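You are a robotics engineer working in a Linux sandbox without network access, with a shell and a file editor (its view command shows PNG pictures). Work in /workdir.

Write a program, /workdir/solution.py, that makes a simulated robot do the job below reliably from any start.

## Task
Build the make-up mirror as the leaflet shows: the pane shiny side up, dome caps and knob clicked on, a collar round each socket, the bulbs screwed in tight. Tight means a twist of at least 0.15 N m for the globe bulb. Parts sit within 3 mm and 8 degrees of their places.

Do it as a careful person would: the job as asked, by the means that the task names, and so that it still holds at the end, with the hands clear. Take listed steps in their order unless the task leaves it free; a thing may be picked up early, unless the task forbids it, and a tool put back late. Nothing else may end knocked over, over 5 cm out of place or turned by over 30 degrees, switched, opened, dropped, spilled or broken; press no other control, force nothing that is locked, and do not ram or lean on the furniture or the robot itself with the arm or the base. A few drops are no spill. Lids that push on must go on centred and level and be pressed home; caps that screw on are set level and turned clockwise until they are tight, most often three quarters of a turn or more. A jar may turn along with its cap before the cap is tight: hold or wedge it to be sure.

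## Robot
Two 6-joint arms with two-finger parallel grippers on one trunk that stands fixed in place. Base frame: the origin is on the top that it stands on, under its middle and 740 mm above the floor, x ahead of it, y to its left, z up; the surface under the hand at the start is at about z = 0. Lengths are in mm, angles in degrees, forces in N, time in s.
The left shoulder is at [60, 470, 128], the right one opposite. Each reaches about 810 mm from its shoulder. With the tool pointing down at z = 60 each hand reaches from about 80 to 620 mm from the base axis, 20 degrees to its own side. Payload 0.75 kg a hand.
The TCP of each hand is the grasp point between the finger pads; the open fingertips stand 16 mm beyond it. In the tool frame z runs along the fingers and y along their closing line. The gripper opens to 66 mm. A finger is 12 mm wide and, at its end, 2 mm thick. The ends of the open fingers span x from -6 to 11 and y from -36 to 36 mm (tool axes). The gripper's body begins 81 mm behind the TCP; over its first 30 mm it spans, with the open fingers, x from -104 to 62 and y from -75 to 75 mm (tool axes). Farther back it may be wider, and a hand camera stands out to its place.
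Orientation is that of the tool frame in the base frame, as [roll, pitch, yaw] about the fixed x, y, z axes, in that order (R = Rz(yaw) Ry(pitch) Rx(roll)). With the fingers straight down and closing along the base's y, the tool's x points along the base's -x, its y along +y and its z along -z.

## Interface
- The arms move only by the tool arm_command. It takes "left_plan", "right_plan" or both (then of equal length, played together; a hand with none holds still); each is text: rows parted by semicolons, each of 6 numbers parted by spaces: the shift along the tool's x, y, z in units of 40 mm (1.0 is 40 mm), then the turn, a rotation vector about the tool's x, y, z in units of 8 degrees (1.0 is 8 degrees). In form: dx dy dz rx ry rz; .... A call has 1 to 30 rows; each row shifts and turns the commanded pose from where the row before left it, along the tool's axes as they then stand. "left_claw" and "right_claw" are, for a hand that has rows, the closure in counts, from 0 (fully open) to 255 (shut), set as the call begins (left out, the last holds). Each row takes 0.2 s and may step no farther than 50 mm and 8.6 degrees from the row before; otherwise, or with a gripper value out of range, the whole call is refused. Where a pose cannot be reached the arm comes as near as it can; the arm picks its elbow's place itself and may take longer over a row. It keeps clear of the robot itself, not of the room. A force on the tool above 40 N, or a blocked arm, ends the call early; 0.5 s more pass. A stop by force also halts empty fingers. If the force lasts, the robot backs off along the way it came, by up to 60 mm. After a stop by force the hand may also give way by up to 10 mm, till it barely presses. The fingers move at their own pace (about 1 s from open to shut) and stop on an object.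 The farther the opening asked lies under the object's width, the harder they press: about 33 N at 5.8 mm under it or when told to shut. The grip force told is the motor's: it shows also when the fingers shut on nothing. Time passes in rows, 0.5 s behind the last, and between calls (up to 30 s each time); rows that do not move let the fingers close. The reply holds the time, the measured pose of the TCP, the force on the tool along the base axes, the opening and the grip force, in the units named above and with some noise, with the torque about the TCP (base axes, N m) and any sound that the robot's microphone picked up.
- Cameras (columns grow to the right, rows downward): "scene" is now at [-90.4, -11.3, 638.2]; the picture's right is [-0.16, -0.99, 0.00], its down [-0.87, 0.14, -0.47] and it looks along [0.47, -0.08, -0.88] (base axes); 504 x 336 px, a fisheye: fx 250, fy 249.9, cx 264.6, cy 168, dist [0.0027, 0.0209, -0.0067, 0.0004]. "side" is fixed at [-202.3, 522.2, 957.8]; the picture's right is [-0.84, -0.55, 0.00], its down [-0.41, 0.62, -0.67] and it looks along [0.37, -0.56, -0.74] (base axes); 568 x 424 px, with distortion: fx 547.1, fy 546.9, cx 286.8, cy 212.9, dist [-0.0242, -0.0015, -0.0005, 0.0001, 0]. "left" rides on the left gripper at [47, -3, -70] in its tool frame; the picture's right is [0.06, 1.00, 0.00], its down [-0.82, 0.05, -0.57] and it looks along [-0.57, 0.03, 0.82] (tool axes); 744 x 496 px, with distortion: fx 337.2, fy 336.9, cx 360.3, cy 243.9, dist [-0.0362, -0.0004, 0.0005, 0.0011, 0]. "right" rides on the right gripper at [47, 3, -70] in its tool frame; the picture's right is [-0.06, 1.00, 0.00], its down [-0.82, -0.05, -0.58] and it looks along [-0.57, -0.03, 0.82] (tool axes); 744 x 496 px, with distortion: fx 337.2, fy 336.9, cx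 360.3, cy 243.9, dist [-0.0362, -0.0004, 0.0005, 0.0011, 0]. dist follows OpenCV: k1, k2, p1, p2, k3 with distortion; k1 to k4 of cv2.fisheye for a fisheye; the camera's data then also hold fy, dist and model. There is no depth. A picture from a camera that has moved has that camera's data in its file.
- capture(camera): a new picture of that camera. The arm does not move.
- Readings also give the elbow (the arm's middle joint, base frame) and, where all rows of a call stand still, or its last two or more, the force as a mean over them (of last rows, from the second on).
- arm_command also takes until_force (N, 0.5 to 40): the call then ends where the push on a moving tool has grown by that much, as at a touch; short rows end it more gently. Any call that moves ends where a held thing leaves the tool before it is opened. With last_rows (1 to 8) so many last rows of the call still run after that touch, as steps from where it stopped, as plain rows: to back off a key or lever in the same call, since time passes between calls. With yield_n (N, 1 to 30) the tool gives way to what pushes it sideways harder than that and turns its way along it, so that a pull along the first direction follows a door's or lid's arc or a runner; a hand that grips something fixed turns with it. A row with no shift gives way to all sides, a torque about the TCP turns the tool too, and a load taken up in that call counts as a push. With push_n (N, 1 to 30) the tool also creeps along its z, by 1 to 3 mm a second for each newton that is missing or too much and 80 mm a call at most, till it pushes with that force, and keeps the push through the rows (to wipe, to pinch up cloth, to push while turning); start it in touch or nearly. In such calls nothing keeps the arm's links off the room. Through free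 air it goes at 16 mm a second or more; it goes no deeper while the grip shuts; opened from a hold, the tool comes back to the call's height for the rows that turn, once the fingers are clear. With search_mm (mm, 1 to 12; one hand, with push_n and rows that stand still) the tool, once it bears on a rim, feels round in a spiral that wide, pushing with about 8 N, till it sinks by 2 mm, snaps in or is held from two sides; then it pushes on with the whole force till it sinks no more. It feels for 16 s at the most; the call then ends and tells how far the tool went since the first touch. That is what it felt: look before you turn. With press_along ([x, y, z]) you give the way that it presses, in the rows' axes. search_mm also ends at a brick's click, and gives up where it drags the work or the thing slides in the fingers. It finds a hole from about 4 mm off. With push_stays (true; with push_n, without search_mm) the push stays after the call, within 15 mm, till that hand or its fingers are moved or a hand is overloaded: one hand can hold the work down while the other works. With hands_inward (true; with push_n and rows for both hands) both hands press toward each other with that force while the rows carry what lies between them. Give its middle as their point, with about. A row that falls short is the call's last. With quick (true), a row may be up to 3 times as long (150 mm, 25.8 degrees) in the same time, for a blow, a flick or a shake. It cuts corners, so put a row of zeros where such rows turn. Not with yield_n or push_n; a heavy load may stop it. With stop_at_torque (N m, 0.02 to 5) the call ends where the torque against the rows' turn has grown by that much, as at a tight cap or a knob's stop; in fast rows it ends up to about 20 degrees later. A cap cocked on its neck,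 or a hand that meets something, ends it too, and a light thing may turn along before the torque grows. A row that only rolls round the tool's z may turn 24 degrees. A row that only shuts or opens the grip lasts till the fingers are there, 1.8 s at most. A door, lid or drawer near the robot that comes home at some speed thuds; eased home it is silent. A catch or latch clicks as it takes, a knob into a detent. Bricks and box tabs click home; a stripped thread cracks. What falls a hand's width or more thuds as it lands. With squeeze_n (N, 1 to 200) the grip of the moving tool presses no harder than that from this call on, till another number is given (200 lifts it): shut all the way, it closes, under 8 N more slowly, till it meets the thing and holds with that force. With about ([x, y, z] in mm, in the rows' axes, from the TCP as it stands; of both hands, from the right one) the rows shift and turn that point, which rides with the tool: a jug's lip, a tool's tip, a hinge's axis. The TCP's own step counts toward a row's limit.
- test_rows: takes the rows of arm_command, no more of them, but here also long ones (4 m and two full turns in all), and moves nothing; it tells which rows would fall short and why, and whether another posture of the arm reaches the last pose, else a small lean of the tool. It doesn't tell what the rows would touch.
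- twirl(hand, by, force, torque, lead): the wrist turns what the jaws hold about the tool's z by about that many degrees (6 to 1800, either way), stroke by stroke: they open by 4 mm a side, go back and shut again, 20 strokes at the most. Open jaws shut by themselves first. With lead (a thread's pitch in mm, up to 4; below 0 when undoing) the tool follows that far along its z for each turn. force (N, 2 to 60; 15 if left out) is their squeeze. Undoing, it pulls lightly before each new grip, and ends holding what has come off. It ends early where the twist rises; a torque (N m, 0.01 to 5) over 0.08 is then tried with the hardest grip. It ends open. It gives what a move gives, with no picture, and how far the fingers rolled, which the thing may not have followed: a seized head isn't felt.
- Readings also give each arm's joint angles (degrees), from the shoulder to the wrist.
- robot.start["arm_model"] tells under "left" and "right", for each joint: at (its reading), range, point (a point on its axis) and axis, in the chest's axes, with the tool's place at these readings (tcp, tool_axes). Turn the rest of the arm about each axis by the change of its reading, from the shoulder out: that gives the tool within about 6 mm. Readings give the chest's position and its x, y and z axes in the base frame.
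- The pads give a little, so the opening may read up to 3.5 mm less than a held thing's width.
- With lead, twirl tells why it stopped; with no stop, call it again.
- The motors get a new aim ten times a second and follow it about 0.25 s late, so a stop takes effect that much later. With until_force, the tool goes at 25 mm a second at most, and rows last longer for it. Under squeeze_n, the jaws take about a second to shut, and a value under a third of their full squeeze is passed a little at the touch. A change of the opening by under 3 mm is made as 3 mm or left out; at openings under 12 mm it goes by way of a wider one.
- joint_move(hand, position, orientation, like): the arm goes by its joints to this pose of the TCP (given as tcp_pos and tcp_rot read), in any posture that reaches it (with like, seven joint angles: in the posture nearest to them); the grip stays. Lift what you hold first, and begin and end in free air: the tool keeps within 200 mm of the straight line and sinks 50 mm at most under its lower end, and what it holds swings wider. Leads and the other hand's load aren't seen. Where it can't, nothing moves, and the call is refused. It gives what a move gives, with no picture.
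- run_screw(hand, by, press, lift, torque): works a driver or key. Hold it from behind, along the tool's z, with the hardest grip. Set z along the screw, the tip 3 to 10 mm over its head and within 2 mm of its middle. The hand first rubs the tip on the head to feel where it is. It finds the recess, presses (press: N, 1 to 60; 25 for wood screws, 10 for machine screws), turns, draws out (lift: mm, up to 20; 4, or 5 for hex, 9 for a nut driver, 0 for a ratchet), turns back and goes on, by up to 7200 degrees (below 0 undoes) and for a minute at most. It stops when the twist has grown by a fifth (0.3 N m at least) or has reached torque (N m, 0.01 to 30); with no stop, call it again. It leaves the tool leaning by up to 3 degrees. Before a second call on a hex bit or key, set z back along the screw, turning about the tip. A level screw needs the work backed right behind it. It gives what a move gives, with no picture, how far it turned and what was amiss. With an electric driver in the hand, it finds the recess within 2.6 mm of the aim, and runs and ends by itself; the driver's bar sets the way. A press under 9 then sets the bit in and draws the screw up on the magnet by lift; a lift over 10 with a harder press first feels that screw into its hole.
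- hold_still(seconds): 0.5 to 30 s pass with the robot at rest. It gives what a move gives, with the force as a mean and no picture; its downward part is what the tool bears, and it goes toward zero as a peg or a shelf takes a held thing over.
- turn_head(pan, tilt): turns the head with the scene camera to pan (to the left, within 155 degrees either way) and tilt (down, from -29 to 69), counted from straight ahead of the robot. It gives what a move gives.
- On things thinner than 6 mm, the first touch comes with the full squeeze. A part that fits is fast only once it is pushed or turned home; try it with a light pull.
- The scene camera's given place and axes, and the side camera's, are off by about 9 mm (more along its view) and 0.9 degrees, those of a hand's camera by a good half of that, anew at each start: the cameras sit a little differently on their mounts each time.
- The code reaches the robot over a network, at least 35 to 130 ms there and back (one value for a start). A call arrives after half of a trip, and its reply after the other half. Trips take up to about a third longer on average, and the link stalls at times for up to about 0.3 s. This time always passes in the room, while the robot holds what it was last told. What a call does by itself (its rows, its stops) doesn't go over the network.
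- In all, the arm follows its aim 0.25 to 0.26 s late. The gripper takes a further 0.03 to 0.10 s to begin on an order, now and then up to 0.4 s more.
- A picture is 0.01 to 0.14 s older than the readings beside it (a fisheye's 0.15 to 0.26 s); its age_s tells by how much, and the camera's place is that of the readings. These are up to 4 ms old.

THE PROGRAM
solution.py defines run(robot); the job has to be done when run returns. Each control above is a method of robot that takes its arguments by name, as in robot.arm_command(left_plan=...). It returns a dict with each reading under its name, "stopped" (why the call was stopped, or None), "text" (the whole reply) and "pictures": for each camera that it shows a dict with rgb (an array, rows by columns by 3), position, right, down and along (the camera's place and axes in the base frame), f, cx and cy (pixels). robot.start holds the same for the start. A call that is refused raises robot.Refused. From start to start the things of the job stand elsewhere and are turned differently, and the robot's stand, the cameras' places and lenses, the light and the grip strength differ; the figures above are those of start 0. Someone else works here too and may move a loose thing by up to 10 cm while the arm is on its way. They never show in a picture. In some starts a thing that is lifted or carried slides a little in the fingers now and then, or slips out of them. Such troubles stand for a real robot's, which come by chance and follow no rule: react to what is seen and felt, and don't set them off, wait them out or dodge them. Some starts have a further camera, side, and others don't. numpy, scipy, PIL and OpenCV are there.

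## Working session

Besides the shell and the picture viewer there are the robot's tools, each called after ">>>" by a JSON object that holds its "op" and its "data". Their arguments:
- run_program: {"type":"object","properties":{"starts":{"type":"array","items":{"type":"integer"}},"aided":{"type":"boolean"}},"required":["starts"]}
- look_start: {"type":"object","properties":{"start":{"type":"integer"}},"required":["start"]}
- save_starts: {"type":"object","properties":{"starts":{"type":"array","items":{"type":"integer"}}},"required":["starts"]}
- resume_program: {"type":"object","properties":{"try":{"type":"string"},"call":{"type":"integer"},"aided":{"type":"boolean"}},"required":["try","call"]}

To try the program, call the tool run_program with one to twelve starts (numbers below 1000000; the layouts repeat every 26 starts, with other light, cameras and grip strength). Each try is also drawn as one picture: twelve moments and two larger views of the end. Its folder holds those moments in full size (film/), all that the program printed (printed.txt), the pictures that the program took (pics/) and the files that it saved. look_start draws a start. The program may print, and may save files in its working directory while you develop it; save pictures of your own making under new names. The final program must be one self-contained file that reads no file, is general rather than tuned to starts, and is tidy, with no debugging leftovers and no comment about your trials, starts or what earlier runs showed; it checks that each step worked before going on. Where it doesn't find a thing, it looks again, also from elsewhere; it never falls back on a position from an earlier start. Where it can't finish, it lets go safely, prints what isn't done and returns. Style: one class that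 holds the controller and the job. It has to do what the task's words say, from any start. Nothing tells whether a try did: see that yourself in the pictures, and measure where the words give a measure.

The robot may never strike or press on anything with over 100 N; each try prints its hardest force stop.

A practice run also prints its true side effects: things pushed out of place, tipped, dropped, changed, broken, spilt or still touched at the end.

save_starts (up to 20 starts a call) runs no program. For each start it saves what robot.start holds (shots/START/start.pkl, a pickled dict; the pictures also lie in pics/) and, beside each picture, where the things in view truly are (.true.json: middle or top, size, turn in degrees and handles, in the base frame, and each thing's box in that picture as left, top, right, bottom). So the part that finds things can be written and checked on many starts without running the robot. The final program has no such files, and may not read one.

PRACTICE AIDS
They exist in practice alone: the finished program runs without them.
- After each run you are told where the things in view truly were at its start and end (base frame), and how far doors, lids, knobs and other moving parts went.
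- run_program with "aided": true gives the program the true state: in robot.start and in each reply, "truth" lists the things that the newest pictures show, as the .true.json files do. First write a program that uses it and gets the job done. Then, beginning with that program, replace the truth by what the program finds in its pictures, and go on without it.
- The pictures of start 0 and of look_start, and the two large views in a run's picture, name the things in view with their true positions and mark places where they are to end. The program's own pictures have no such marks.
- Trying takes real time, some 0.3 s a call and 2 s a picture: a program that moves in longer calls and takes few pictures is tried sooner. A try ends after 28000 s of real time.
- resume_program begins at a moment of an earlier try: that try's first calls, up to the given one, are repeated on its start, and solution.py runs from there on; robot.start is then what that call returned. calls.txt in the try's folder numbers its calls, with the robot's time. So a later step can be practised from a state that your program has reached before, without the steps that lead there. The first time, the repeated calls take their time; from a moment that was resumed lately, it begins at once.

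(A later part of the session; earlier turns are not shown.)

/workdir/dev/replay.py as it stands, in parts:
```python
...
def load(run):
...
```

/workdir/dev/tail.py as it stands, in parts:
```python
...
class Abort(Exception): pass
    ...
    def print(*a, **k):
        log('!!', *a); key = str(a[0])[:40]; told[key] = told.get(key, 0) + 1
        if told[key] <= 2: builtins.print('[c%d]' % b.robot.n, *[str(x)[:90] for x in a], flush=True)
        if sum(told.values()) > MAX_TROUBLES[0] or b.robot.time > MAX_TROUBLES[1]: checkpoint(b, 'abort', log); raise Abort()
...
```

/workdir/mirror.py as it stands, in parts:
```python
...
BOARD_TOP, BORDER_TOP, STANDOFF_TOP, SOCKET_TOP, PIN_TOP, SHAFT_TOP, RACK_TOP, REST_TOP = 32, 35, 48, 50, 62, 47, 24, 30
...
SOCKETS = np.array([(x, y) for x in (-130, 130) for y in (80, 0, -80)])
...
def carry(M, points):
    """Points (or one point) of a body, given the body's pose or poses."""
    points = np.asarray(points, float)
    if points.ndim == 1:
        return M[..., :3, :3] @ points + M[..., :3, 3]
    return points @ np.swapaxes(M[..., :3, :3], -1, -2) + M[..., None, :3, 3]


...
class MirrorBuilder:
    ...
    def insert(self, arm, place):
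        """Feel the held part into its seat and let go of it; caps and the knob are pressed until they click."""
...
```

```bash
cd /workdir; cat src/d_seeing.py
```

```text
    # ---- Looking ----

    def capture(self, camera):
        picture = self.robot.capture(camera=camera)["pictures"][camera]
        if camera not in self.casts:
            self.casts[camera] = colour_cast(picture)
        return make_view(picture, self.casts[camera], camera_pose(picture))

    def look(self, arm, margin=2):
        """A view from a hand's camera at its true pose, with the fingers marked as hiding what lies behind."""
        view = self.capture(arm.name)
        view.q = backward(inv(arm.shoulder) @ view.pose @ inv(arm.read_mount))
        view.tool = self.tool(arm, view.q)
        view.pose = view.tool @ arm.mount
        for piece in finger_pieces(arm.width):
            paint(view, view.hidden, carry(view.tool, piece), margin)
        return view

    @staticmethod
    def hiding(view, bodies, margin=2):
        """The same view, with these bodies hiding what lies behind them too."""
        masked = Record(**vars(view))
        masked.hidden = view.hidden.copy()
        for points in bodies:
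            paint(view, masked.hidden, points, margin)
        return masked

    def view_options(self, arm, point, distances, downward):
        """Free joint angles at which the camera sees a point, clear of the fingers, about this steeply."""
        aim = spin(0, 20) @ (0, 0, 1)
        options = [tool_poses(point, carry(arm.mount, aim * distance), np.arange(0, 360, 15), 75 - np.array(downward))[0]
                   for distance in distances]
        q = self.joints(arm, np.concatenate(options))
        q = q[~np.isnan(q).any(1)]
        blocks = self.obstacles() + self.arm_blocks(self.other(arm))
        return q[self.gaps(arm, q, blocks, OPEN_WIDTH, arm.held).min(1) > 30] if len(q) else q

    def look_at(self, arm, point, distance, downward=(90, 80, 70, 60, 50, 40), turn=None):
        """Look at a point as steeply as the arm can, with the wrist about as it is or turned to `turn`."""
        near = arm.q if turn is None else np.r_[arm.q[:5], turn]
        for angle in downward:
            q = self.view_options(arm, point, [distance], [angle])
            if len(q):
                cost = self.effort(near, q) + self.unease(self.tool(arm, q))
                self.travel(arm, q[cost.argmin()], OPEN_WIDTH if arm.held is None else None)
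                return self.look(arm)
        raise RuntimeError("the %s camera cannot be brought to look at %s" % (arm.name, np.round(point)))

    def find_frame(self, view):
        """Search a scene view for the frame; the standoffs, or its last pose, tell which way round it lies."""
        found, score = search_from_above(view, view.masks["pink"], BOARD_TOP, BOARD_HALF, range(-90, 90, 3))
        if score < 0.35:
            return None
        ways = [found, found @ pose(spin(2, 180))]
        if self.frame is not None:
            return max(ways, key=lambda M: M[:3, 0] @ self.frame[:3, 0])
        ways = [fit(view, lambda v, M: frame_traces(v, M, False), M, (10, 10, 0, 0, 0, 3), (4, 3, 2)).pose for M in ways]
        dots = np.vstack([ring(4, np.r_[stud, 42], 6) for stud in STUDS])
        return min(ways, key=lambda M: sample(view.masks["pink"], project(view, dots, M)[None]).mean())

    def find_large_things(self):
        """Find the frame, the leaflet, the rack and the pane with the scene camera."""
        for pan, tilt in (0, 58), (-25, 55), (25, 55), (0, 45), (0, 68):
            self.read(self.robot.turn_head(pan=pan, tilt=tilt))
            view = self.capture("scene")
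            frame = self.find_frame(view)
            if frame is not None:
                break
        else:
            raise RuntimeError("the frame is not to be seen")
        self.frame = frame
        view = self.hiding(view, map(block_points, self.frame_blocks()[:1] + self.base_blocks()), 1)
        other = 1 - 2 * view.masks["green"]
        self.leaflet = fit(view, leaflet_traces, self.find_leaflet(view, other), (15, 15, 0, 0, 0, 4), (6, 4, 3, 2, 2)).pose
        view = self.hiding(view, [carry(self.leaflet, leaflet_face([-1, 1], [0, LEAFLET_TOP]))], 1)
        rack, score = search_from_above(view, view.masks["wood"] - view.masks["green"], RACK_TOP, RACK_HALF, range(-90, 90, 5))
        self.rack = fit(view, rack_traces, rack, (15, 15, 0, 0, 0, 4), (6, 4, 3, 2, 2)).pose if score > 0.7 else None
        view = self.hiding(view, map(block_points, self.rack_blocks()), 1)
        pane, score = search_from_above(view, other, REST_TOP + PANE_THICKNESS, PANE_HALF, range(-90, 90, 4))
        self.pane = self.rest = lifted(pane, REST_TOP) if score > 0.8 else None

    @staticmethod
    def find_leaflet(view, other):
        """The pose of the leaflet's foot: a leaning sheet with the table beside it and in front of it."""
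        other = cv2.GaussianBlur(other * (view.hidden == 0), (0, 0), 1)
        heights, foot = [15, 40, 65, 90], np.linspace(-0.9, 0.9, 8)
        inside = np.vstack([leaflet_face([-0.95, 0.95], heights), leaflet_face(foot, [15])])
        outside = np.vstack([leaflet_face([-1.05, 1.05], heights), leaflet_face(foot, [-4])])
        x, y, yaw = (a.ravel() for a in np.meshgrid(np.arange(400, 680, 7), np.arange(-400, 400, 7), np.arange(-8, 9, 4)))
        poses = pose(spin(2, yaw), np.c_[x, y, 0 * x])
        score = (sample(other, project(view, inside, poses)) - sample(other, project(view, outside, poses))).mean(1)
        return poses[score.argmax()]

    def fit_frame(self, view, start, spread, reaches, bodies=()):
        """Fit the frame to a hand camera's view, leaving out what the pane, the bulbs and these bodies hide."""
        bodies = list(bodies) + [block_points(obstacle) for obstacle in self.pane_blocks()]
        bodies += [body for part in self.fitted if part.kind is BULB for body in self.bodies(view, BULB, self.seat_pose(part))]
        return fit(self.hiding(view, bodies), lambda v, M: frame_traces(v, M, not self.pane_fitted), start, spread, reaches)

    def sight_frame(self, view):
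        """Fit the frame to a view in which it may lie far from where it is expected."""
        moved = search_from_above(view, view.masks["pink"] - view.masks["green"], BOARD_TOP, BOARD_HALF,
                                  bearing(self.frame[:3, 0]) + np.arange(-45, 46, 5))[0]
        return best_fit([self.fit_frame(view, search_frame(view, start, spread), (30, 30, 30, 6, 6, 6), (12, 8, 5, 3, 2, 2))
                         for start, spread in ((self.frame, (15, 15, 15, 4, 4, 4)), (moved, (12, 12, 12, 2.5, 2.5, 2.5)))])

    def measure_frame(self, view, bodies=()):
        """The frame's pose as this view has it, if it shows enough of it. The pose that is kept follows."""
        seen = self.fit_frame(view, self.frame, (1.5, 1.5, 0.6, 0.15, 0.15, 0.4), (12, 7, 4, 2, 2), bodies)
        if seen.count > 14 and seen.share > 0.5 and (seen.count > 120 or norm((seen.pose - self.frame)[:2, 3]) < 6):
            self.place_frame(seen.pose)
            return seen.pose
        if seen.visible > 45:
            self.frame_in_doubt = True
            raise RuntimeError("the frame is not where it was")
        return self.frame

    def find_frame_again(self, arm):
        self.park(self.other(arm))
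        seen = self.sight_frame(self.look_at(arm, self.on_frame((0, 0), BOARD_TOP), 380))
        if seen.count < 80 or seen.share < 0.55:
            raise RuntimeError("the frame is not to be seen")
        self.place_frame(seen.pose)
        self.frame_in_doubt = False

    def place_frame(self, M):
        self.frame = flat(M)
        if self.pane_fitted:
            self.pane = self.frame @ shift(*PANE_SEAT, STANDOFF_TOP)

    @staticmethod
    def bodies(view, kind, M):
        return [carry(M, piece) for piece in part_pieces(view, M, kind)]

    # ---- Calibration ----

    def calibrate(self, arm):
        """Fit the arm's shoulder, joint zeros and camera mount to pictures of the frame and of its own fingertips."""
        middle = self.on_frame((0, 0), BOARD_TOP)
        options = self.view_options(arm, middle, (290, 350, 410), range(50, 100, 8))
        options = options[self.tool(arm, options)[:, 2, 3] > 170]
        chosen = [options[self.effort(arm.q, options).argmin()]]
        while len(chosen) < 12:
            apart = norm((options[:, None] - np.array(chosen)) * (3, 2.5, 2, 1, 1.2, 0.5), axis=2)
            chosen.append(options[apart.min(1).argmax()])
        first = sorted(chosen[:6], key=lambda q: q[5] * np.sign(np.mean(np.array(chosen[:6])[:, 5]) - arm.q[5]))
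        shots, brightest = [], 0
        for q in first + chosen[6:]:
            try:
                self.travel(arm, q, OPEN_WIDTH)
            except RuntimeError as trouble:
                print(trouble)
            view = self.look(arm, margin=30)
            brightest = np.maximum(brightest, view.image.mean(2))
            seen = self.sight_frame(view)
            if seen.count > 150 and seen.share > 0.75:
                shots.append((view.q, self.frame @ inv(seen.pose) @ view.pose))
                corners = finger_corners(brightest) if len(shots) >= 6 else None
                if self.adjust(arm, shots, view, corners) and corners is not None:
                    arm.calibrated = True
                    return
        raise RuntimeError("the %s arm could not be calibrated" % arm.name)

    def adjust(self, arm, shots, view, corners):
        """Set the arm's model from (joint readings, true camera pose) pairs; true if it explains them."""
        q, cameras = (np.array(column) for column in zip(*shots))
        spread = np.array([12, 12, 3, 1, 1, 1.5] + [3] * 5 + [3, 3, 5, 0.5, 0.5, 0.5])

        def misfit(x):
            x = x * spread
            arm.base, arm.offset, arm.mount = arm.shoulder @ twist(x[:6]), np.r_[0, x[6:11]], arm.read_mount @ twist(x[11:])
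            off = untwist(inv(self.tool(arm, q)) @ cameras @ inv(arm.mount)) * (2.5, 2.5, 2.5, 14, 14, 14)
            tips = [] if corners is None else 3 * (pixels(view, carry(inv(arm.mount), FINGER_CORNERS)) - corners)
            return np.r_[off.ravel(), np.ravel(tips)]

        x = solve(misfit, np.zeros(len(spread)), 3)
        x = solve(misfit, x, 4, scale=np.where(np.arange(len(misfit(x))) < 6 * len(q), 3, np.inf))
        off = abs(misfit(x))
        explained = off[:6 * len(q)].reshape(-1, 6).max(1) < 5
        return explained.sum() >= max(6, len(q) - 2) and off[6 * len(q):].max(initial=0) < 6 and abs(x[:2]).max() < 4

    # ---- Finding the loose parts ----

    def observe(self, view, anywhere=False):
        """Bring what is known of the loose things up to date with a hand camera's view.

        Parts are looked for on the table and in the rack; with `anywhere`, missing ones also on the frame and the pane.
        """
        self.rack, self.leaflet = self.follow(view, rack_traces, self.rack), self.follow(view, leaflet_traces, self.leaflet)
        known = [carry(self.leaflet, leaflet_face([-1, 1], [0, 80, 160, LEAFLET_TOP]))]
        known += [body for part in self.fitted for body in self.bodies(view, part.kind, self.seat_pose(part))]
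        known += map(block_points, self.base_blocks() + self.mast_blocks())
        everywhere = self.hiding(view, known)
        off_pane = self.hiding(everywhere, map(block_points, self.pane_blocks()))
        found = self.spot_bulbs(off_pane)
        bulbs = [body for bulb in found for body in self.bodies(view, BULB, bulb.pose)]
        table = self.hiding(off_pane, bulbs + [block_points(large) for large in self.frame_blocks() + self.rack_blocks()])
        found += self.spot_small_parts(table, (CAP, KNOB, COLLAR))
        for part in list(self.loose):
            middle = project(view, ring(part.kind.radius * 0.75, self.middle(part), 12))
            exposed = in_view(off_pane if part.kind is BULB else table, middle).all() and self.range_of(view, part.pose) < 450
            if exposed and sample(view.masks[part.kind.colour], middle[None]).mean() < 0.1:
                self.forget(part)
        for new in found:
            self.remember(view, new)
        if anywhere:
            border = self.hiding(everywhere, bulbs + [block_points(edge) for edge in self.frame_blocks()[1:5]], 0)
            for kind in self.missing():
                found = self.spot_bulbs(everywhere, True) if kind is BULB else self.spot_small_parts(border, [kind])
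                for new in sorted(found, key=lambda seen: -seen.whole):
                    if any(kind is lacking for lacking in self.missing()):
                        self.remember(view, new)

    def remember(self, view, new):
        """Keep the sighting of a part, unless a much better one of that place is known."""
        new.doubt = self.range_of(view, new.pose) / new.whole ** 2
        same = [part for part in self.loose if norm(self.middle(part) - self.middle(new)) < new.kind.radius + 12]
        if all(new.doubt < max(part.doubt, 400) for part in same):
            self.loose = [part for part in self.loose if all(part is not old for old in same)] + [new]

    def forget(self, part):
        self.loose = [other for other in self.loose if other is not part]

    @staticmethod
    def follow(view, traces_of, M):
        """A better pose of the rack or the leaflet, if the view shows it well."""
        if M is None or carry(inv(view.pose), M[:3, 3])[2] < 80:
            return M
        seen = fit(view, traces_of, M, (5, 5, 0, 0, 0, 1), (14, 9, 5, 3, 2))
        return seen.pose if seen.count > 35 and seen.share > 0.8 else M

    @staticmethod
    def middle(part):
        return carry(part.pose, (0, 0, 0 if part.kind is BULB else part.kind.height / 2))

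    @staticmethod
    def range_of(view, M):
        return norm(M[:3, 3] - view.pose[:3, 3])

    def resting_points(self, view, pixel, height):
        """The points that a pixel may show, if they are this high over the table or over something on it."""
        ray, points = sight(view, pixel), []
        for level in (0, RACK_TOP, BOARD_TOP, SOCKET_TOP, STANDOFF_TOP + PANE_THICKNESS) if ray[2] < -0.45 else []:
            point = view.pose[:3, 3] + ray * (level + height - view.pose[2, 3]) / ray[2]
            if -90 < point[0] < 780 and abs(point[1]) < 820 and level in self.ground(point):
                points.append(point)
        return points

    def spot_small_parts(self, view, kinds):
        found = []
        for kind in kinds:
            mask = ((view.masks[kind.colour] > 0.5) & (view.hidden == 0)).astype(np.uint8)
            mask = cv2.morphologyEx(mask, cv2.MORPH_OPEN, np.ones((3, 3), np.uint8))
            for outline in cv2.findContours(mask, cv2.RETR_EXTERNAL, cv2.CHAIN_APPROX_SIMPLE)[0]:
                blob, tries = cv2.moments(cv2.convexHull(outline)), []
                if blob["m00"] < 50:
                    continue
                for point in self.resting_points(view, (blob["m10"] / blob["m00"], blob["m01"] / blob["m00"]), kind.height / 2):
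                    M = pose(at=point - (0, 0, kind.height / 2))
                    area = cv2.contourArea(cv2.convexHull(project(view, part_pieces(view, M, kind)[0], M).astype(np.float32)))
                    if 0.45 < blob["m00"] / area < (1.5 if point[2] < STANDOFF_TOP else 2.2):
                        tries.append(self.fit_resting(view, kind, point))
                seen = best_fit(tries)
                if seen.share > 0.7 and seen.whole > 0.5:
                    found.append(seen)
        return found

    def fit_part(self, view, kind, start, spread, pivot=None):
        reach = np.clip(1400 / self.range_of(view, start), 3, 12)
        seen = fit(view, lambda v, M: part_traces(v, M, kind), start, spread, (reach, reach * 0.6, 3, 2), pivot)
        seen.kind = kind
        return seen

    def fit_resting(self, view, kind, middle):
        """Fit a small part whose middle would be here if it stood upright; it may have fallen on its side or top."""
        centring = shift(0, 0, -kind.height / 2)
        upright = self.fit_part(view, kind, pose(at=middle) @ centring, (6, 6, 1, 0, 0, 0))
        if upright.share > (0.72 if kind is COLLAR else 0.88):
            return upright
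        signed = (2 * view.masks[kind.colour] - 1) * (view.hidden == 0)
        raised = middle + (0, 0, kind.radius - kind.height / 2)
        ways = [pose(spin(2, yaw) @ spin(1, 90), raised) @ centring for yaw in range(0, 360, 15)]
        tries = []
        for start in sorted(ways, key=lambda M: -overlap(view, M, kind, signed))[:3]:
            tries.append(self.fit_part(view, kind, start, (6, 6, 1, 0, 0, 10), pose(at=raised)))
        if kind is CAP:
            tries.append(self.fit_part(view, kind, pose(spin(1, 180), middle) @ centring, (6, 6, 1, 0, 0, 0)))
        tipped = best_fit(tries)
        return tipped if tipped.share > max(upright.share + 0.15, 0.8) else upright

    def spot_bulbs(self, view, anywhere=False):
        white = ((view.masks["white"] > 0.5) & (view.hidden == 0)).astype(np.uint8)
        depth = cv2.distanceTransform(np.pad(white, 1), cv2.DIST_L2, 5)[1:-1, 1:-1]
        peaks = (depth > 7) & (depth >= cv2.dilate(depth, np.ones((15, 15), np.uint8)))
        found = []
        for row, column in sorted(zip(*np.nonzero(peaks)), key=lambda peak: -depth[peak])[:40]:
            points = self.resting_points(view, (column, row), BULB.radius)
            points += [point for point in self.resting_points(view, (column, row), 45) if point[2] > 45]
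            globes = []
            for point in points:
                size = BULB.radius * view.focal[0] / carry(inv(view.pose), point)[2]
                new = all(norm(point - bulb.pose[:3, 3]) > 35 for bulb in found)
                if new and 0.7 < depth[row, column] / size < 1.25 and (anywhere or max(self.ground(point)) < BOARD_TOP):
                    globes.append(fit(view, body_traces, pose(at=point), (10, 10, 10, 0, 0, 0), (size / 3 + 2, size / 6 + 2, 3, 2)))
            globe = best_fit(globes)
            if globe.share > 0.5 and globe.whole > 0.4:
                seen = self.fit_bulb(view, globe.pose[:3, 3])
                if seen.share > 0.6 and seen.whole > 0.45 and all(norm((seen.pose - bulb.pose)[:3, 3]) > 35 for bulb in found):
                    found.append(seen)
        return found

    def fit_bulb(self, view, middle):
        """Fit a bulb about a globe: it lies, leans on something, or stands in the rack or a socket."""
        bulb = np.maximum(2 * view.masks["white"] - 1, -view.masks["green"] - view.masks["pink"] - 0.2) * (view.hidden == 0)
        ray, ground, tries = unit(middle - view.pose[:3, 3]), self.ground(middle), []
        rests = [(level + BULB.radius, lean) for level in {0, ground[0]} for lean in (LYING_LEAN, 100)]
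        rests += [(RACK_TOP + 42, 0)] * (RACK_TOP in ground) + [(BULB.seated + THREAD_LENGTH, 0)] * (SOCKET_TOP in ground)
        for height, lean in rests:
            point = middle + ray * (height - middle[2]) / ray[2]
            if norm(point - middle) < 0.1 * norm(middle - view.pose[:3, 3]) + 5:
                ways = [pose(spin(2, yaw) @ spin(1, lean), point) for yaw in range(0, 360 if lean else 1, 15)]
                start = max(ways, key=lambda M: overlap(view, M, BULB, bulb))
                ways = [pose(spin(2, yaw) @ start[:3, :3], point) for yaw in (0, -5, 5)]
                start = max(ways, key=lambda M: overlap(view, M, BULB, bulb))
                tries.append(self.fit_part(view, BULB, start, (4, 4, 2, 12, 4, 0), start))
                tries[-1].count *= 0.9 if lean > 90 else 1
        return best_fit(tries)

    def missing(self):
        """The kinds of which fewer are known than the mirror needs."""
        known = self.loose + self.fitted + [arm.held for arm in self.arms if arm.held]
        return [kind for kind in KINDS if sum(part.kind is kind for part in known) < len(kind.seats)]

    def survey(self, arm, anywhere=False, turn=None):
        """Look over this arm's half of the table, until all parts are known."""
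        for x, y in (620, 330), (450, 450), (270, 520), (230, 250), (60, 200), (150, -40), (520, 60), (80, 640):
            if self.missing():
                self.glance(arm, np.array([x, y * arm.side, 0]), 400 if turn is None else 330, anywhere, turn)

    def glance(self, arm, point, distance, anywhere=False, turn=None):
        try:
            self.observe(self.look_at(arm, point, distance, turn=turn), anywhere)
        except RuntimeError as trouble:
            print(trouble)
```

```bash
cd /workdir; cat > dev/c1.py <<'E'
import sys,pickle
sys.path.insert(0,'/workdir')
from mirror import *
np.set_printoptions(precision=1,suppress=True,linewidth=200)
for run in sys.argv[1:]:
    D=pickle.load(open('/workdir/runs/%s/data.pkl'%run,'rb'))
    print(run)
    for d in D:
        if d['what']=='aim': print(' aim c%d q'%d['n'],d['q'],d['sense']); continue
        seat=carry(d['frame'],np.r_[SOCKETS[d['seat']],SOCKET_TOP])
        seen=(d['tool']@d['grip'])[:3,3]-seat
        bel=(d['tool']@d['grip0']-d['entry']@d['grip0'])[:3,3]
        dg=(d['grip']-d['grip0'])[:3,3]
        ax=(d['tool']@d['grip'])[:3,2]
        print('   %-10s c%d seen %s believed %s diff %s dgrip %s lean %s'%(d['what'],d['n'],seen,bel,seen-bel,dg,np.degrees(ax[:2])))
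E
python dev/c1.py 021_start50 021_start51 021_start55
```

```text
021_start50
 aim c72 q [  66.5   42.1   52.5   -2.2   85.7 -132.5] [-1.  1. -1.  1.  1. -1.]
   settled 1  c75 seen [-1.6 -0.9  1. ] believed [-1.9 -0.7  0.6] diff [ 0.3 -0.1  0.3] dgrip [ 0.1  0.1 -0.3] lean [-0.2 -0.1]
   glided     c77 seen [-1.4 -0.1 -0.6] believed [-1.5 -0.1 -0.8] diff [ 0.2 -0.   0.2] dgrip [ 0.1  0.1 -0.3] lean [-0.3 -0.5]
   pressed    c79 seen [-1.1  0.3 -0.7] believed [-1.2  0.2 -1.1] diff [0.1 0.1 0.4] dgrip [ 0.1  0.1 -0.1] lean [-0.1 -0.2]
   settled 6  c87 seen [-1.8 -0.1  1.9] believed [-1.9 -0.3  1.5] diff [0.2 0.2 0.5] dgrip [ 0.1  0.  -0.3] lean [-0.5 -0.2]
   glided     c89 seen [-1.8 -0.5 -0.6] believed [-2.2 -0.5 -0.9] diff [0.4 0.1 0.3] dgrip [ 0.1  0.1 -0.2] lean [-0.1 -0.5]
   pressed    c91 seen [-0.9  0.4 -0.6] believed [-1.3  0.2 -0.9] diff [0.3 0.1 0.4] dgrip [ 0.1  0.1 -0.3] lean [-0.6 -0.9]
   settled 4  c97 seen [-0.4 -0.4  1.5] believed [-1.  -0.6  0.7] diff [0.6 0.2 0.8] dgrip [ 0.2  0.1 -0.5] lean [-0.4 -0.2]
   glided     c99 seen [-1.   0.6 -0.7] believed [-1.2  0.4 -1. ] diff [0.2 0.2 0.3] dgrip [ 0.1  0.1 -0.1] lean [-0.2 -0.5]
   pressed    c101 seen [-1.   0.6 -0.7] believed [-1.1  0.4 -1. ] diff [0.1 0.2 0.3] dgrip [ 0.1  0.1 -0.1] lean [-0.3 -0.4]
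   search     c103 seen [ -0.2   0.3 -18.9] believed [ -0.5   0.  -19. ] diff [0.3 0.2 0.1] dgrip [ 0.   0.1 -0.1] lean [-0.2 -0.8]
 aim c115 q [  60.    34.9   66.3   -8.7   63.8 -156.4] [ 1.  1.  1. -1. -1.  1.]
   settled 5  c122 seen [-1.5 -0.6  1.1] believed [-1.6 -0.8  0.8] diff [0.1 0.2 0.3] dgrip [ 0.1  0.  -0.1] lean [ 0.1 -0.2]
   glided     c124 seen [-1.6 -0.9 -0.8] believed [-1.7 -1.3 -1.1] diff [0.1 0.4 0.3] dgrip [ 0.1  0.  -0.1] lean [-0. -0.]
   pressed    c126 seen [ -1.5  -1.  -15.7] believed [ -0.9  -0.7 -15.4] diff [-0.6 -0.3 -0.3] dgrip [-0.9  0.1  0.3] lean [2.2 2.2]
 aim c137 q [ 71.9  40.7  54.8   6.   85.9 -97.4] [ 1.  1. -1.  1.  1.  1.]
   settled 3  c142 seen [-1.9  0.1  2.8] believed [-2.2 -0.   2.2] diff [0.2 0.1 0.6] dgrip [ 0.1  0.  -0.3] lean [ 0.1 -0.4]
   glided     c144 seen [-1.4  0.6 -0.4] believed [-1.7  0.7 -0.9] diff [ 0.3 -0.1  0.4] dgrip [ 0.2 -0.  -0.5] lean [-0.1 -0.2]
   pressed    c146 seen [-1.3  0.9 -0.6] believed [-1.7  1.1 -0.9] diff [ 0.3 -0.2  0.3] dgrip [ 0.1  0.  -0.4] lean [-0.8 -0.2]
   settled 6  c154 seen [-1.9 -0.5  2.3] believed [-2.1 -0.6  1.7] diff [0.2 0.1 0.5] dgrip [ 0.2  0.  -0.5] lean [-0.7  0. ]
   glided     c156 seen [-1.   0.8 -0.4] believed [-1.3  0.7 -1. ] diff [0.3 0.1 0.6] dgrip [ 0.3  0.  -0.7] lean [-1.1 -0.1]
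   pressed    c158 seen [-1.   0.9 -0.8] believed [-1.3  0.9 -1.3] diff [ 0.3 -0.   0.5] dgrip [ 0.3  0.1 -0.6] lean [-2.2  0.5]
   settled 9  c169 seen [-0.5 -0.7  3.3] believed [-1.1 -0.3  2.7] diff [ 0.5 -0.4  0.6] dgrip [ 0.4  0.1 -0.5] lean [-3.1  0.4]
   glided     c171 seen [-0.5  0.3 -0.2] believed [-1.   0.5 -0.8] diff [ 0.4 -0.2  0.5] dgrip [ 0.4  0.1 -0.6] lean [-3.   0.1]
   pressed    c173 seen [ -0.2   0.6 -16.2] believed [ -0.4   0.5 -16. ] diff [ 0.2  0.1 -0.2] dgrip [0.3 0.1 0.1] lean [-3.1  0.6]
 aim c185 q [-32.   20.1  93.1  -1.4  90.9  -1.2] [1. 1. 1. 1. 1. 1.]
   settled 6  c193 seen [0.1 0.7 2.3] believed [0.1 0.3 2. ] diff [0.  0.4 0.3] dgrip [ 0.1  0.  -0. ] lean [0.2 0. ]
   glided     c195 seen [-0.2  0.1 -2.5] believed [-0.2 -0.1 -2.6] diff [-0.1  0.2  0.1] dgrip [-0. -0. -0.] lean [0.  0.6]
   pressed    c197 seen [  1.1  -0.  -11.7] believed [ -0.2  -0.4 -11.5] diff [ 1.3  0.3 -0.2] dgrip [-1.1  0.7 -0.4] lean [-5.8  0.8]
 aim c210 q [-21.6  34.9  73.4 -15.4 109.2 158.8] [1. 1. 1. 1. 1. 1.]
   glided     c217 seen [ 2.1  1.3 -0.5] believed [2.7 1.3 0. ] diff [-0.6  0.1 -0.5] dgrip [-0.2 -0.1  0.4] lean [-0.   0.2]
   pressed    c219 seen [ 2.   1.3 -0.5] believed [ 2.7  1.3 -0. ] diff [-0.7 -0.  -0.5] dgrip [-0.2 -0.1  0.4] lean [0.1 0.2]
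   settled 3  c224 seen [ 1.4  1.7 -0.2] believed [2.6 1.7 0.4] diff [-1.2 -0.  -0.6] dgrip [-0.4 -0.2  0.8] lean [ 0.4 -0.2]
   glided     c226 seen [ 2.3  1.5 -0.4] believed [ 2.6  1.7 -0.1] diff [-0.3 -0.2 -0.3] dgrip [-0.1 -0.   0.2] lean [0.  0.3]
   pressed    c228 seen [ 1.7  1.5 -0.6] believed [ 2.6  1.7 -0.1] diff [-0.8 -0.2 -0.5] dgrip [-0.3 -0.1  0.7] lean [0.4 0.2]
   settled 5  c235 seen [3.2 1.7 0.3] believed [3.7 1.7 0.8] diff [-0.5  0.1 -0.5] dgrip [-0.1 -0.   0.3] lean [-0.   0.1]
   glided     c237 seen [ 2.1  1.8 -0.6] believed [3.2 1.4 0. ] diff [-1.1  0.4 -0.7] dgrip [-0.3 -0.1  0.7] lean [0.5 0.1]
   pressed    c239 seen [ 1.4  1.8 -0.9] believed [3.1 1.4 0.1] diff [-1.7  0.4 -1. ] dgrip [-0.7 -0.1  1.4] lean [1.  0.1]
   search     c241 seen [ -2.   -0.7 -18.7] believed [ -1.6  -0.4 -17.8] diff [-0.4 -0.3 -0.9] dgrip [-0.1  0.1  0.5] lean [-0.7  0.1]
 aim c267 q [-40.4 -12.8 131.7  -0.5  53.5   0.1] [ 1. -1.  1.  1. -1. -1.]
   settled 1  c270 seen [-1.   0.4  1.9] believed [-1.   1.2  2.3] diff [-0.  -0.7 -0.3] dgrip [-0.1 -0.1  0.2] lean [-0.1  0. ]
   glided     c272 seen [ 0.2 -0.3 -2.2] believed [ 0.2  0.1 -1.8] diff [ 0.  -0.4 -0.4] dgrip [-0.2 -0.1  0.3] lean [-0.4  0. ]
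   pressed    c274 seen [-0.2 -0.2 -6.3] believed [-0.1 -0.1 -6.4] diff [-0.1 -0.2  0.1] dgrip [ 0.1 -0.1 -0. ] lean [ 0.1 -0.3]
021_start51
 aim c73 q [ 60.1  26.7  78.6  -0.2  74.6 -30.1] [ 1.  1. -1.  0.  1. -1.]
   settled 2  c77 seen [-0.4 -1.6  1.5] believed [-0.5 -1.9  2.1] diff [ 0.   0.2 -0.6] dgrip [-0.1  0.   0.2] lean [-0.1 -1. ]
   glided     c79 seen [-0.2 -2.5 -0.6] believed [-0.4 -2.8 -0.1] diff [ 0.2  0.3 -0.5] dgrip [-0.1  0.   0.2] lean [-0.7 -0.5]
   pressed    c81 seen [-0.1 -2.3 -0.6] believed [-0.3 -2.7 -0.1] diff [ 0.2  0.3 -0.5] dgrip [-0.1  0.   0.2] lean [-0.5 -0.6]
   settled 2  c85 seen [-0.7 -1.9  1.3] believed [-0.6 -1.8  1.9] diff [-0.1 -0.1 -0.6] dgrip [-0.   0.1  0.2] lean [ 0.2 -0.1]
   glided     c87 seen [-0.5 -1.1 -0.7] believed [-0.4 -1.4 -0.3] diff [-0.1  0.2 -0.4] dgrip [-0.1  0.   0.2] lean [-0.  -0.9]
   pressed    c89 seen [-0.5 -1.1 -0.7] believed [-0.4 -1.3 -0.3] diff [-0.1  0.2 -0.4] dgrip [-0.1  0.   0.2] lean [ 0.1 -0.8]
   settled 2  c93 seen [ 0.4 -1.6  1.9] believed [ 0.3 -1.8  2.4] diff [ 0.   0.1 -0.5] dgrip [-0.1  0.   0.2] lean [-0.4 -0.8]
   glided     c95 seen [ 0.8 -1.  -0.7] believed [ 0.7 -1.2 -0.1] diff [ 0.1  0.2 -0.6] dgrip [-0.1  0.   0.2] lean [-0.5 -0.9]
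   pressed    c97 seen [ 0.8 -0.8 -0.7] believed [ 0.8 -1.  -0. ] diff [ 0.   0.2 -0.7] dgrip [-0.1  0.   0.2] lean [-0.8 -0.9]
   search     c99 seen [  0.2   1.  -18.7] believed [  0.3   1.  -17.8] diff [-0.1  0.  -0.9] dgrip [0.  0.1 0.2] lean [0.2 0.1]
 aim c111 q [ 52.   37.3  60.8  -0.1  81.9 -27.6] [-1.  1. -1.  1.  1.  1.]
   settled 11 c124 seen [-2.5 -1.1  1.1] believed [-2.2 -1.2  1.6] diff [-0.3  0.1 -0.6] dgrip [-0. -0.  0.] lean [ 0.6 -0.9]
   glided     c126 seen [-2.2 -1.  -0.6] believed [-1.9 -1.1  0.1] diff [-0.3  0.1 -0.7] dgrip [-0. -0. -0.] lean [ 0.5 -0.8]
   pressed    c128 seen [-1.4 -0.4 -0.5] believed [-1.3 -0.3 -0.3] diff [-0.2 -0.1 -0.3] dgrip [-0. -0.  0.] lean [ 0.3 -1. ]
   settled 10 c140 seen [-1.5 -2.   0.3] believed [-1.3 -2.   0.8] diff [-0.3  0.  -0.5] dgrip [-0. -0.  0.] lean [ 0.4 -0.6]
   glided     c142 seen [-1.6 -1.9 -0.6] believed [-1.7 -2.   0. ] diff [ 0.   0.2 -0.6] dgrip [-0. -0.  0.] lean [ 0.5 -0.5]
   pressed    c144 seen [-1.3 -1.5 -0.6] believed [-1.4 -1.7 -0. ] diff [ 0.   0.2 -0.6] dgrip [-0. -0. -0.] lean [ 0.5 -0.9]
   settled 5  c151 seen [ 0.5 -1.5  0.9] believed [ 0.5 -1.5  1.5] diff [-0.   0.  -0.6] dgrip [ 0.  -0.1  0. ] lean [-0.4  0. ]
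   glided     c153 seen [-0.9 -1.4 -0.7] believed [-0.6 -1.5 -0.2] diff [-0.3  0.2 -0.5] dgrip [-0.   0.   0.1] lean [ 0.  -0.6]
   pressed    c155 seen [-0.8 -1.3 -0.7] believed [-0.6 -1.5 -0.3] diff [-0.3  0.2 -0.4] dgrip [-0.  0.  0.] lean [-0.1 -0.7]
   search     c157 seen [ -0.    1.1 -18.5] believed [ -0.1   1.2 -18.1] diff [ 0.1 -0.1 -0.4] dgrip [ 0.1  0.  -0. ] lean [-0.   0.8]
 aim c168 q [44.8 45.3 46.5  0.5 80.2 -5.1] [ 1.  1. -1.  1.  1. -1.]
   settled 7  c177 seen [-1.1 -0.3  1.9] believed [-0.9 -0.5  2.1] diff [-0.2  0.2 -0.3] dgrip [-0.1 -0.   0.2] lean [-0.2 -0.1]
   glided     c179 seen [-0.6  0.1 -1.3] believed [-0.5 -0.1 -1. ] diff [-0.1  0.1 -0.3] dgrip [-0.2  0.   0.1] lean [-1.  -1.1]
   pressed    c181 seen [-0.5  0.2 -1.5] believed [-0.4  0.  -1.2] diff [-0.1  0.1 -0.3] dgrip [-0.2  0.   0.1] lean [-1.1 -1.5]
   settled 7  c190 seen [-0.6 -0.3  2. ] believed [-0.3 -0.4  2.4] diff [-0.4  0.1 -0.4] dgrip [-0.2 -0.1  0. ] lean [-1.3 -1.4]
   glided     c192 seen [-0.8 -0.3 -0.3] believed [-0.8 -0.4  0. ] diff [ 0.   0.  -0.3] dgrip [-0.2 -0.1 -0.1] lean [-1.3 -1.2]
   pressed    c194 seen [ -0.1   0.3 -15.6] believed [  0.4   0.2 -15.4] diff [-0.5  0.  -0.1] dgrip [-0.1 -0.1 -0. ] lean [-1.1 -1. ]
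 aim c227 q [ 68.1  48.9  44.8   6.7  56.  166.1] [ 1.  1. -1. -1. -1.  1.]
   settled 8  c237 seen [ 2.2 -1.5 -0.4] believed [ 2.3 -1.7  0.1] diff [-0.1  0.1 -0.5] dgrip [-0.2 -0.1  0.6] lean [-0.1  1. ]
   glided     c239 seen [ 1.2 -1.1 -0.7] believed [ 1.2 -1.2 -0. ] diff [ 0.1  0.2 -0.7] dgrip [-0.2 -0.1  0.5] lean [0.1 0.9]
   pressed    c241 seen [  0.9  -0.9 -12. ] believed [  1.    0.1 -12.3] diff [-0.1 -0.9  0.3] dgrip [-0.6 -0.1 -0.8] lean [0.9 5. ]
 aim c267 q [-39.8  18.8  91.2  -1.1  70.2 -53.7] [ 1.  1. -1.  1.  1. -1.]
   settled 7  c276 seen [0.  0.2 1.2] believed [-0.7  0.2  1.1] diff [ 0.7 -0.   0.1] dgrip [-0. -0.  0.] lean [-0.5 -0.7]
   glided     c278 seen [-0.7  1.  -1. ] believed [-1.   1.2 -1. ] diff [ 0.2 -0.2  0.1] dgrip [-0. -0.  0.] lean [-0.4 -0.3]
   pressed    c280 seen [-0.7  0.9 -1. ] believed [-0.8  1.1 -1. ] diff [ 0.2 -0.3  0. ] dgrip [-0.  -0.   0.1] lean [-0.4 -0.3]
   settled 7  c289 seen [ 0.3 -0.1  1.5] believed [-0.2 -0.   1.3] diff [ 0.5 -0.1  0.2] dgrip [ 0.  -0.1 -0. ] lean [-0.5 -0.2]
   glided     c291 seen [-0.9  1.  -1. ] believed [-1.4  1.1 -1. ] diff [ 0.5 -0.1  0. ] dgrip [ 0. -0.  0.] lean [-0.1 -0.6]
   pressed    c293 seen [-0.9  1.  -0.9] believed [-1.3  1.1 -1. ] diff [ 0.4 -0.1  0.1] dgrip [ 0. -0.  0.] lean [-0.2 -0.5]
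   settled 3  c298 seen [1.4 0.  1.3] believed [1.3 0.2 1.2] diff [ 0.1 -0.2  0.1] dgrip [ 0.  -0.1 -0.1] lean [-0.5 -0.6]
   glided     c300 seen [ 0.5 -0.1 -3.3] believed [ 0.   0.2 -3.2] diff [ 0.5 -0.3 -0.1] dgrip [-0.  -0.   0.1] lean [-0.5 -0. ]
   pressed    c302 seen [  1.4  -0.5 -15.8] believed [  1.   -0.3 -15.5] diff [ 0.4 -0.2 -0.3] dgrip [-0.1 -0.   0.3] lean [-0.4  0.3]
 aim c331 q [-32.7  29.   74.8  -0.9  76.3 -76.7] [ 1.  1. -1.  1.  1. -1.]
   settled 3  c336 seen [-0.7  1.2  1.9] believed [-0.5  1.4  1.9] diff [-0.2 -0.2  0. ] dgrip [-0.1  0.1 -0.1] lean [-0.5 -0.7]
   glided     c338 seen [ 0.5  2.3 -1.3] believed [ 0.6  2.3 -1.2] diff [-0.1  0.  -0. ] dgrip [-0.1  0.1  0. ] lean [-0.8 -1. ]
   pressed    c340 seen [ 0.5  2.3 -1.2] believed [ 0.7  2.3 -1.2] diff [-0.2  0.  -0. ] dgrip [-0.1  0.1  0. ] lean [-0.7 -0.8]
   settled 6  c348 seen [-0.7  1.   2.7] believed [-0.3  1.2  2.6] diff [-0.4 -0.1  0.2] dgrip [ 0.   0.1 -0.2] lean [-0.1 -0.4]
   glided     c350 seen [-0.6  1.5 -1.1] believed [-0.3  1.7 -1.4] diff [-0.3 -0.2  0.3] dgrip [ 0.   0.1 -0.2] lean [-0.1 -0.7]
   pressed    c352 seen [-0.6  1.4 -1. ] believed [-0.2  1.5 -1.5] diff [-0.4 -0.1  0.5] dgrip [ 0.   0.1 -0.2] lean [-0.2 -0.8]
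   settled 3  c357 seen [0.5 0.4 1.6] believed [0.9 0.5 1.6] diff [-0.3 -0.1  0.1] dgrip [-0.1  0.1 -0.1] lean [-0.6 -0.6]
   glided     c359 seen [ 0.5  0.9 -1.4] believed [ 0.9  1.  -1.6] diff [-0.4 -0.1  0.2] dgrip [ 0.   0.1 -0.2] lean [-0.3 -0.7]
   pressed    c361 seen [  0.2   0.7 -17. ] believed [  0.7   1.1 -17.1] diff [-0.5 -0.4  0.2] dgrip [ 0.2  0.  -0.2] lean [1.5 0.6]
021_start55
 aim c77 q [ 69.2  25.1  81.2   1.7  73.4 -50.5] [ 1.  1. -1.  1.  1.  1.]
   settled 5  c84 seen [-0.1  1.   1.3] believed [-0.2  1.   0.9] diff [0.1 0.  0.4] dgrip [0.  0.1 0. ] lean [-0.3  0.2]
   glided     c86 seen [-1.3  1.2 -0.4] believed [-1.7  1.  -0.7] diff [0.5 0.2 0.3] dgrip [-0.   0.1  0. ] lean [-0.3  0.2]
   pressed    c88 seen [-1.3  1.2 -0.4] believed [-1.7  1.  -0.7] diff [0.4 0.2 0.3] dgrip [-0.   0.1  0. ] lean [-0.5  0.1]
   settled 1  c91 seen [-0.7  1.1  2.5] believed [-1.   1.1  2.1] diff [ 0.3 -0.   0.5] dgrip [ 0.1  0.1 -0.2] lean [-0.3  0. ]
   glided     c93 seen [-0.   1.2  0. ] believed [-0.2  1.2 -0.2] diff [ 0.1 -0.   0.2] dgrip [0.  0.1 0. ] lean [-0.5  0.1]
   pressed    c95 seen [ 0.3  1.3 -9.9] believed [ -0.1   1.3 -10.1] diff [ 0.3 -0.1  0.2] dgrip [0.  0.  0.1] lean [-0.5  0.4]
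 aim c107 q [ 60.5  32.6  68.8   1.3  78.4 -49.5] [ 1.  1. -1. -1.  1. -1.]
   settled 8  c117 seen [-0.4  1.9  2.7] believed [-0.5  1.9  2.8] diff [ 0.1  0.  -0.1] dgrip [0.  0.  0.1] lean [-0.1  0. ]
   glided     c119 seen [-0.4  1.5 -2.6] believed [-0.6  1.3 -2.5] diff [ 0.3  0.3 -0.2] dgrip [-0.  -0.   0.1] lean [-0.3 -0.6]
   pressed    c121 seen [ -1.    0.8 -18.7] believed [ -1.    0.8 -18.3] diff [-0.  -0.  -0.4] dgrip [ 0. -0.  0.] lean [ 0.  -0.1]
 aim c132 q [ 52.9  43.9  48.6   1.4  87.1 -47.2] [ 1.  1. -1. -1.  1.  1.]
   settled 7  c141 seen [-0.5  0.9  1.5] believed [-0.5  0.7  1.9] diff [ 0.   0.2 -0.4] dgrip [-0.1  0.   0.1] lean [ 0.2 -0.1]
   glided     c143 seen [-0.2  1.1 -3. ] believed [-0.2  0.8 -2.6] diff [ 0.   0.2 -0.4] dgrip [-0.  -0.   0.1] lean [-0.  -0.1]
   pressed    c145 seen [  0.    1.4 -19. ] believed [  0.1   1.5 -18.8] diff [-0.  -0.  -0.2] dgrip [0. 0. 0.] lean [ 0.1 -0.1]
 aim c158 q [ -32.8    1.1  120.5  -12.    36.3 -157.6] [ 1. -1.  1. -1. -1.  1.]
   settled 1  c161 seen [ 1.4 -0.8  2.6] believed [ 1.4 -0.8  1.8] diff [0.  0.1 0.8] dgrip [ 0.3 -0.  -0.3] lean [-0.6  0.8]
   glided     c163 seen [ 2.  -1.3 -0.3] believed [ 2.1 -1.3 -1. ] diff [-0.1  0.   0.7] dgrip [ 0.2  0.  -0.3] lean [-0.4  0.5]
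   pressed    c165 seen [ 2.7 -1.7 -0.3] believed [ 2.7 -1.7 -0.9] diff [-0.   0.1  0.6] dgrip [ 0.1 -0.  -0.2] lean [-0.7  0.4]
   settled 1  c168 seen [ 0.9 -0.7  2.5] believed [ 1.1 -0.9  1.9] diff [-0.1  0.2  0.6] dgrip [-0.  -0.  -0.3] lean [ 0.1 -0.4]
   glided     c170 seen [ 2.  -0.9 -0.1] believed [ 2.  -0.8 -0.8] diff [ 0.  -0.1  0.7] dgrip [ 0.2 -0.  -0.3] lean [-0.4  0.4]
   pressed    c172 seen [ 3.4 -1.9 -0.3] believed [ 3.7 -2.1 -0.6] diff [-0.2  0.1  0.3] dgrip [ 0.1 -0.  -0.3] lean [-0.4  0.6]
   settled 5  c179 seen [ 2.2 -0.9  2.5] believed [ 2.3 -1.   1.8] diff [-0.1  0.1  0.7] dgrip [ 0.2 -0.  -0.3] lean [-0.4  0.3]
   glided     c181 seen [ 1.8  0.1 -0.3] believed [ 1.9  0.1 -1. ] diff [-0.1  0.   0.7] dgrip [ 0.2 -0.1 -0.4] lean [-0.4  0.1]
   pressed    c183 seen [ 2.3 -0.6 -0.3] believed [ 2.5 -0.8 -1. ] diff [-0.2  0.2  0.7] dgrip [ 0.2 -0.  -0.3] lean [-0.6  0.3]
   search     c185 seen [ -2.7   2.1 -16.9] believed [ -0.4  -0.3 -19.1] diff [-2.3  2.5  2.1] dgrip [-2.3 -0.  -3.3] lean [ 10.  -12.4]
 aim c224 q [-42.9  27.8  81.2  -2.6  95.5  -5.2] [ 1. -1.  1.  1.  1.  1.]
   settled 3  c229 seen [0.9 0.9 2.1] believed [0.8 0.6 1.6] diff [0.1 0.3 0.5] dgrip [ 0.2 -0.1 -0.2] lean [ 0.7 -0.1]
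   glided     c231 seen [0.3 1.6 0.2] believed [0.2 1.4 0.1] diff [0.1 0.2 0.1] dgrip [ 0.   0.  -0.2] lean [0.  0.1]
   pressed    c233 seen [ 0.4  1.4 -0.5] believed [ 0.3  1.4 -0.7] diff [0.1 0.1 0.2] dgrip [-0.   0.  -0.2] lean [-0.3  0.2]
   settled 8  c243 seen [0.9 0.6 1.8] believed [0.9 0.5 1.8] diff [0.  0.1 0.1] dgrip [-0.1 -0.1 -0.1] lean [-0.4  0.3]
   glided     c245 seen [ 0.6  1.  -0.4] believed [ 0.7  0.6 -0.3] diff [-0.1  0.4 -0.1] dgrip [ 0.1  0.  -0.2] lean [-0.1  0.1]
   pressed    c247 seen [ 0.4 -0.1 -9.5] believed [ 0.8  0.4 -9.4] diff [-0.4 -0.5 -0.1] dgrip [ 0.  -0.6  0.1] lean [1.1 1.8]
```

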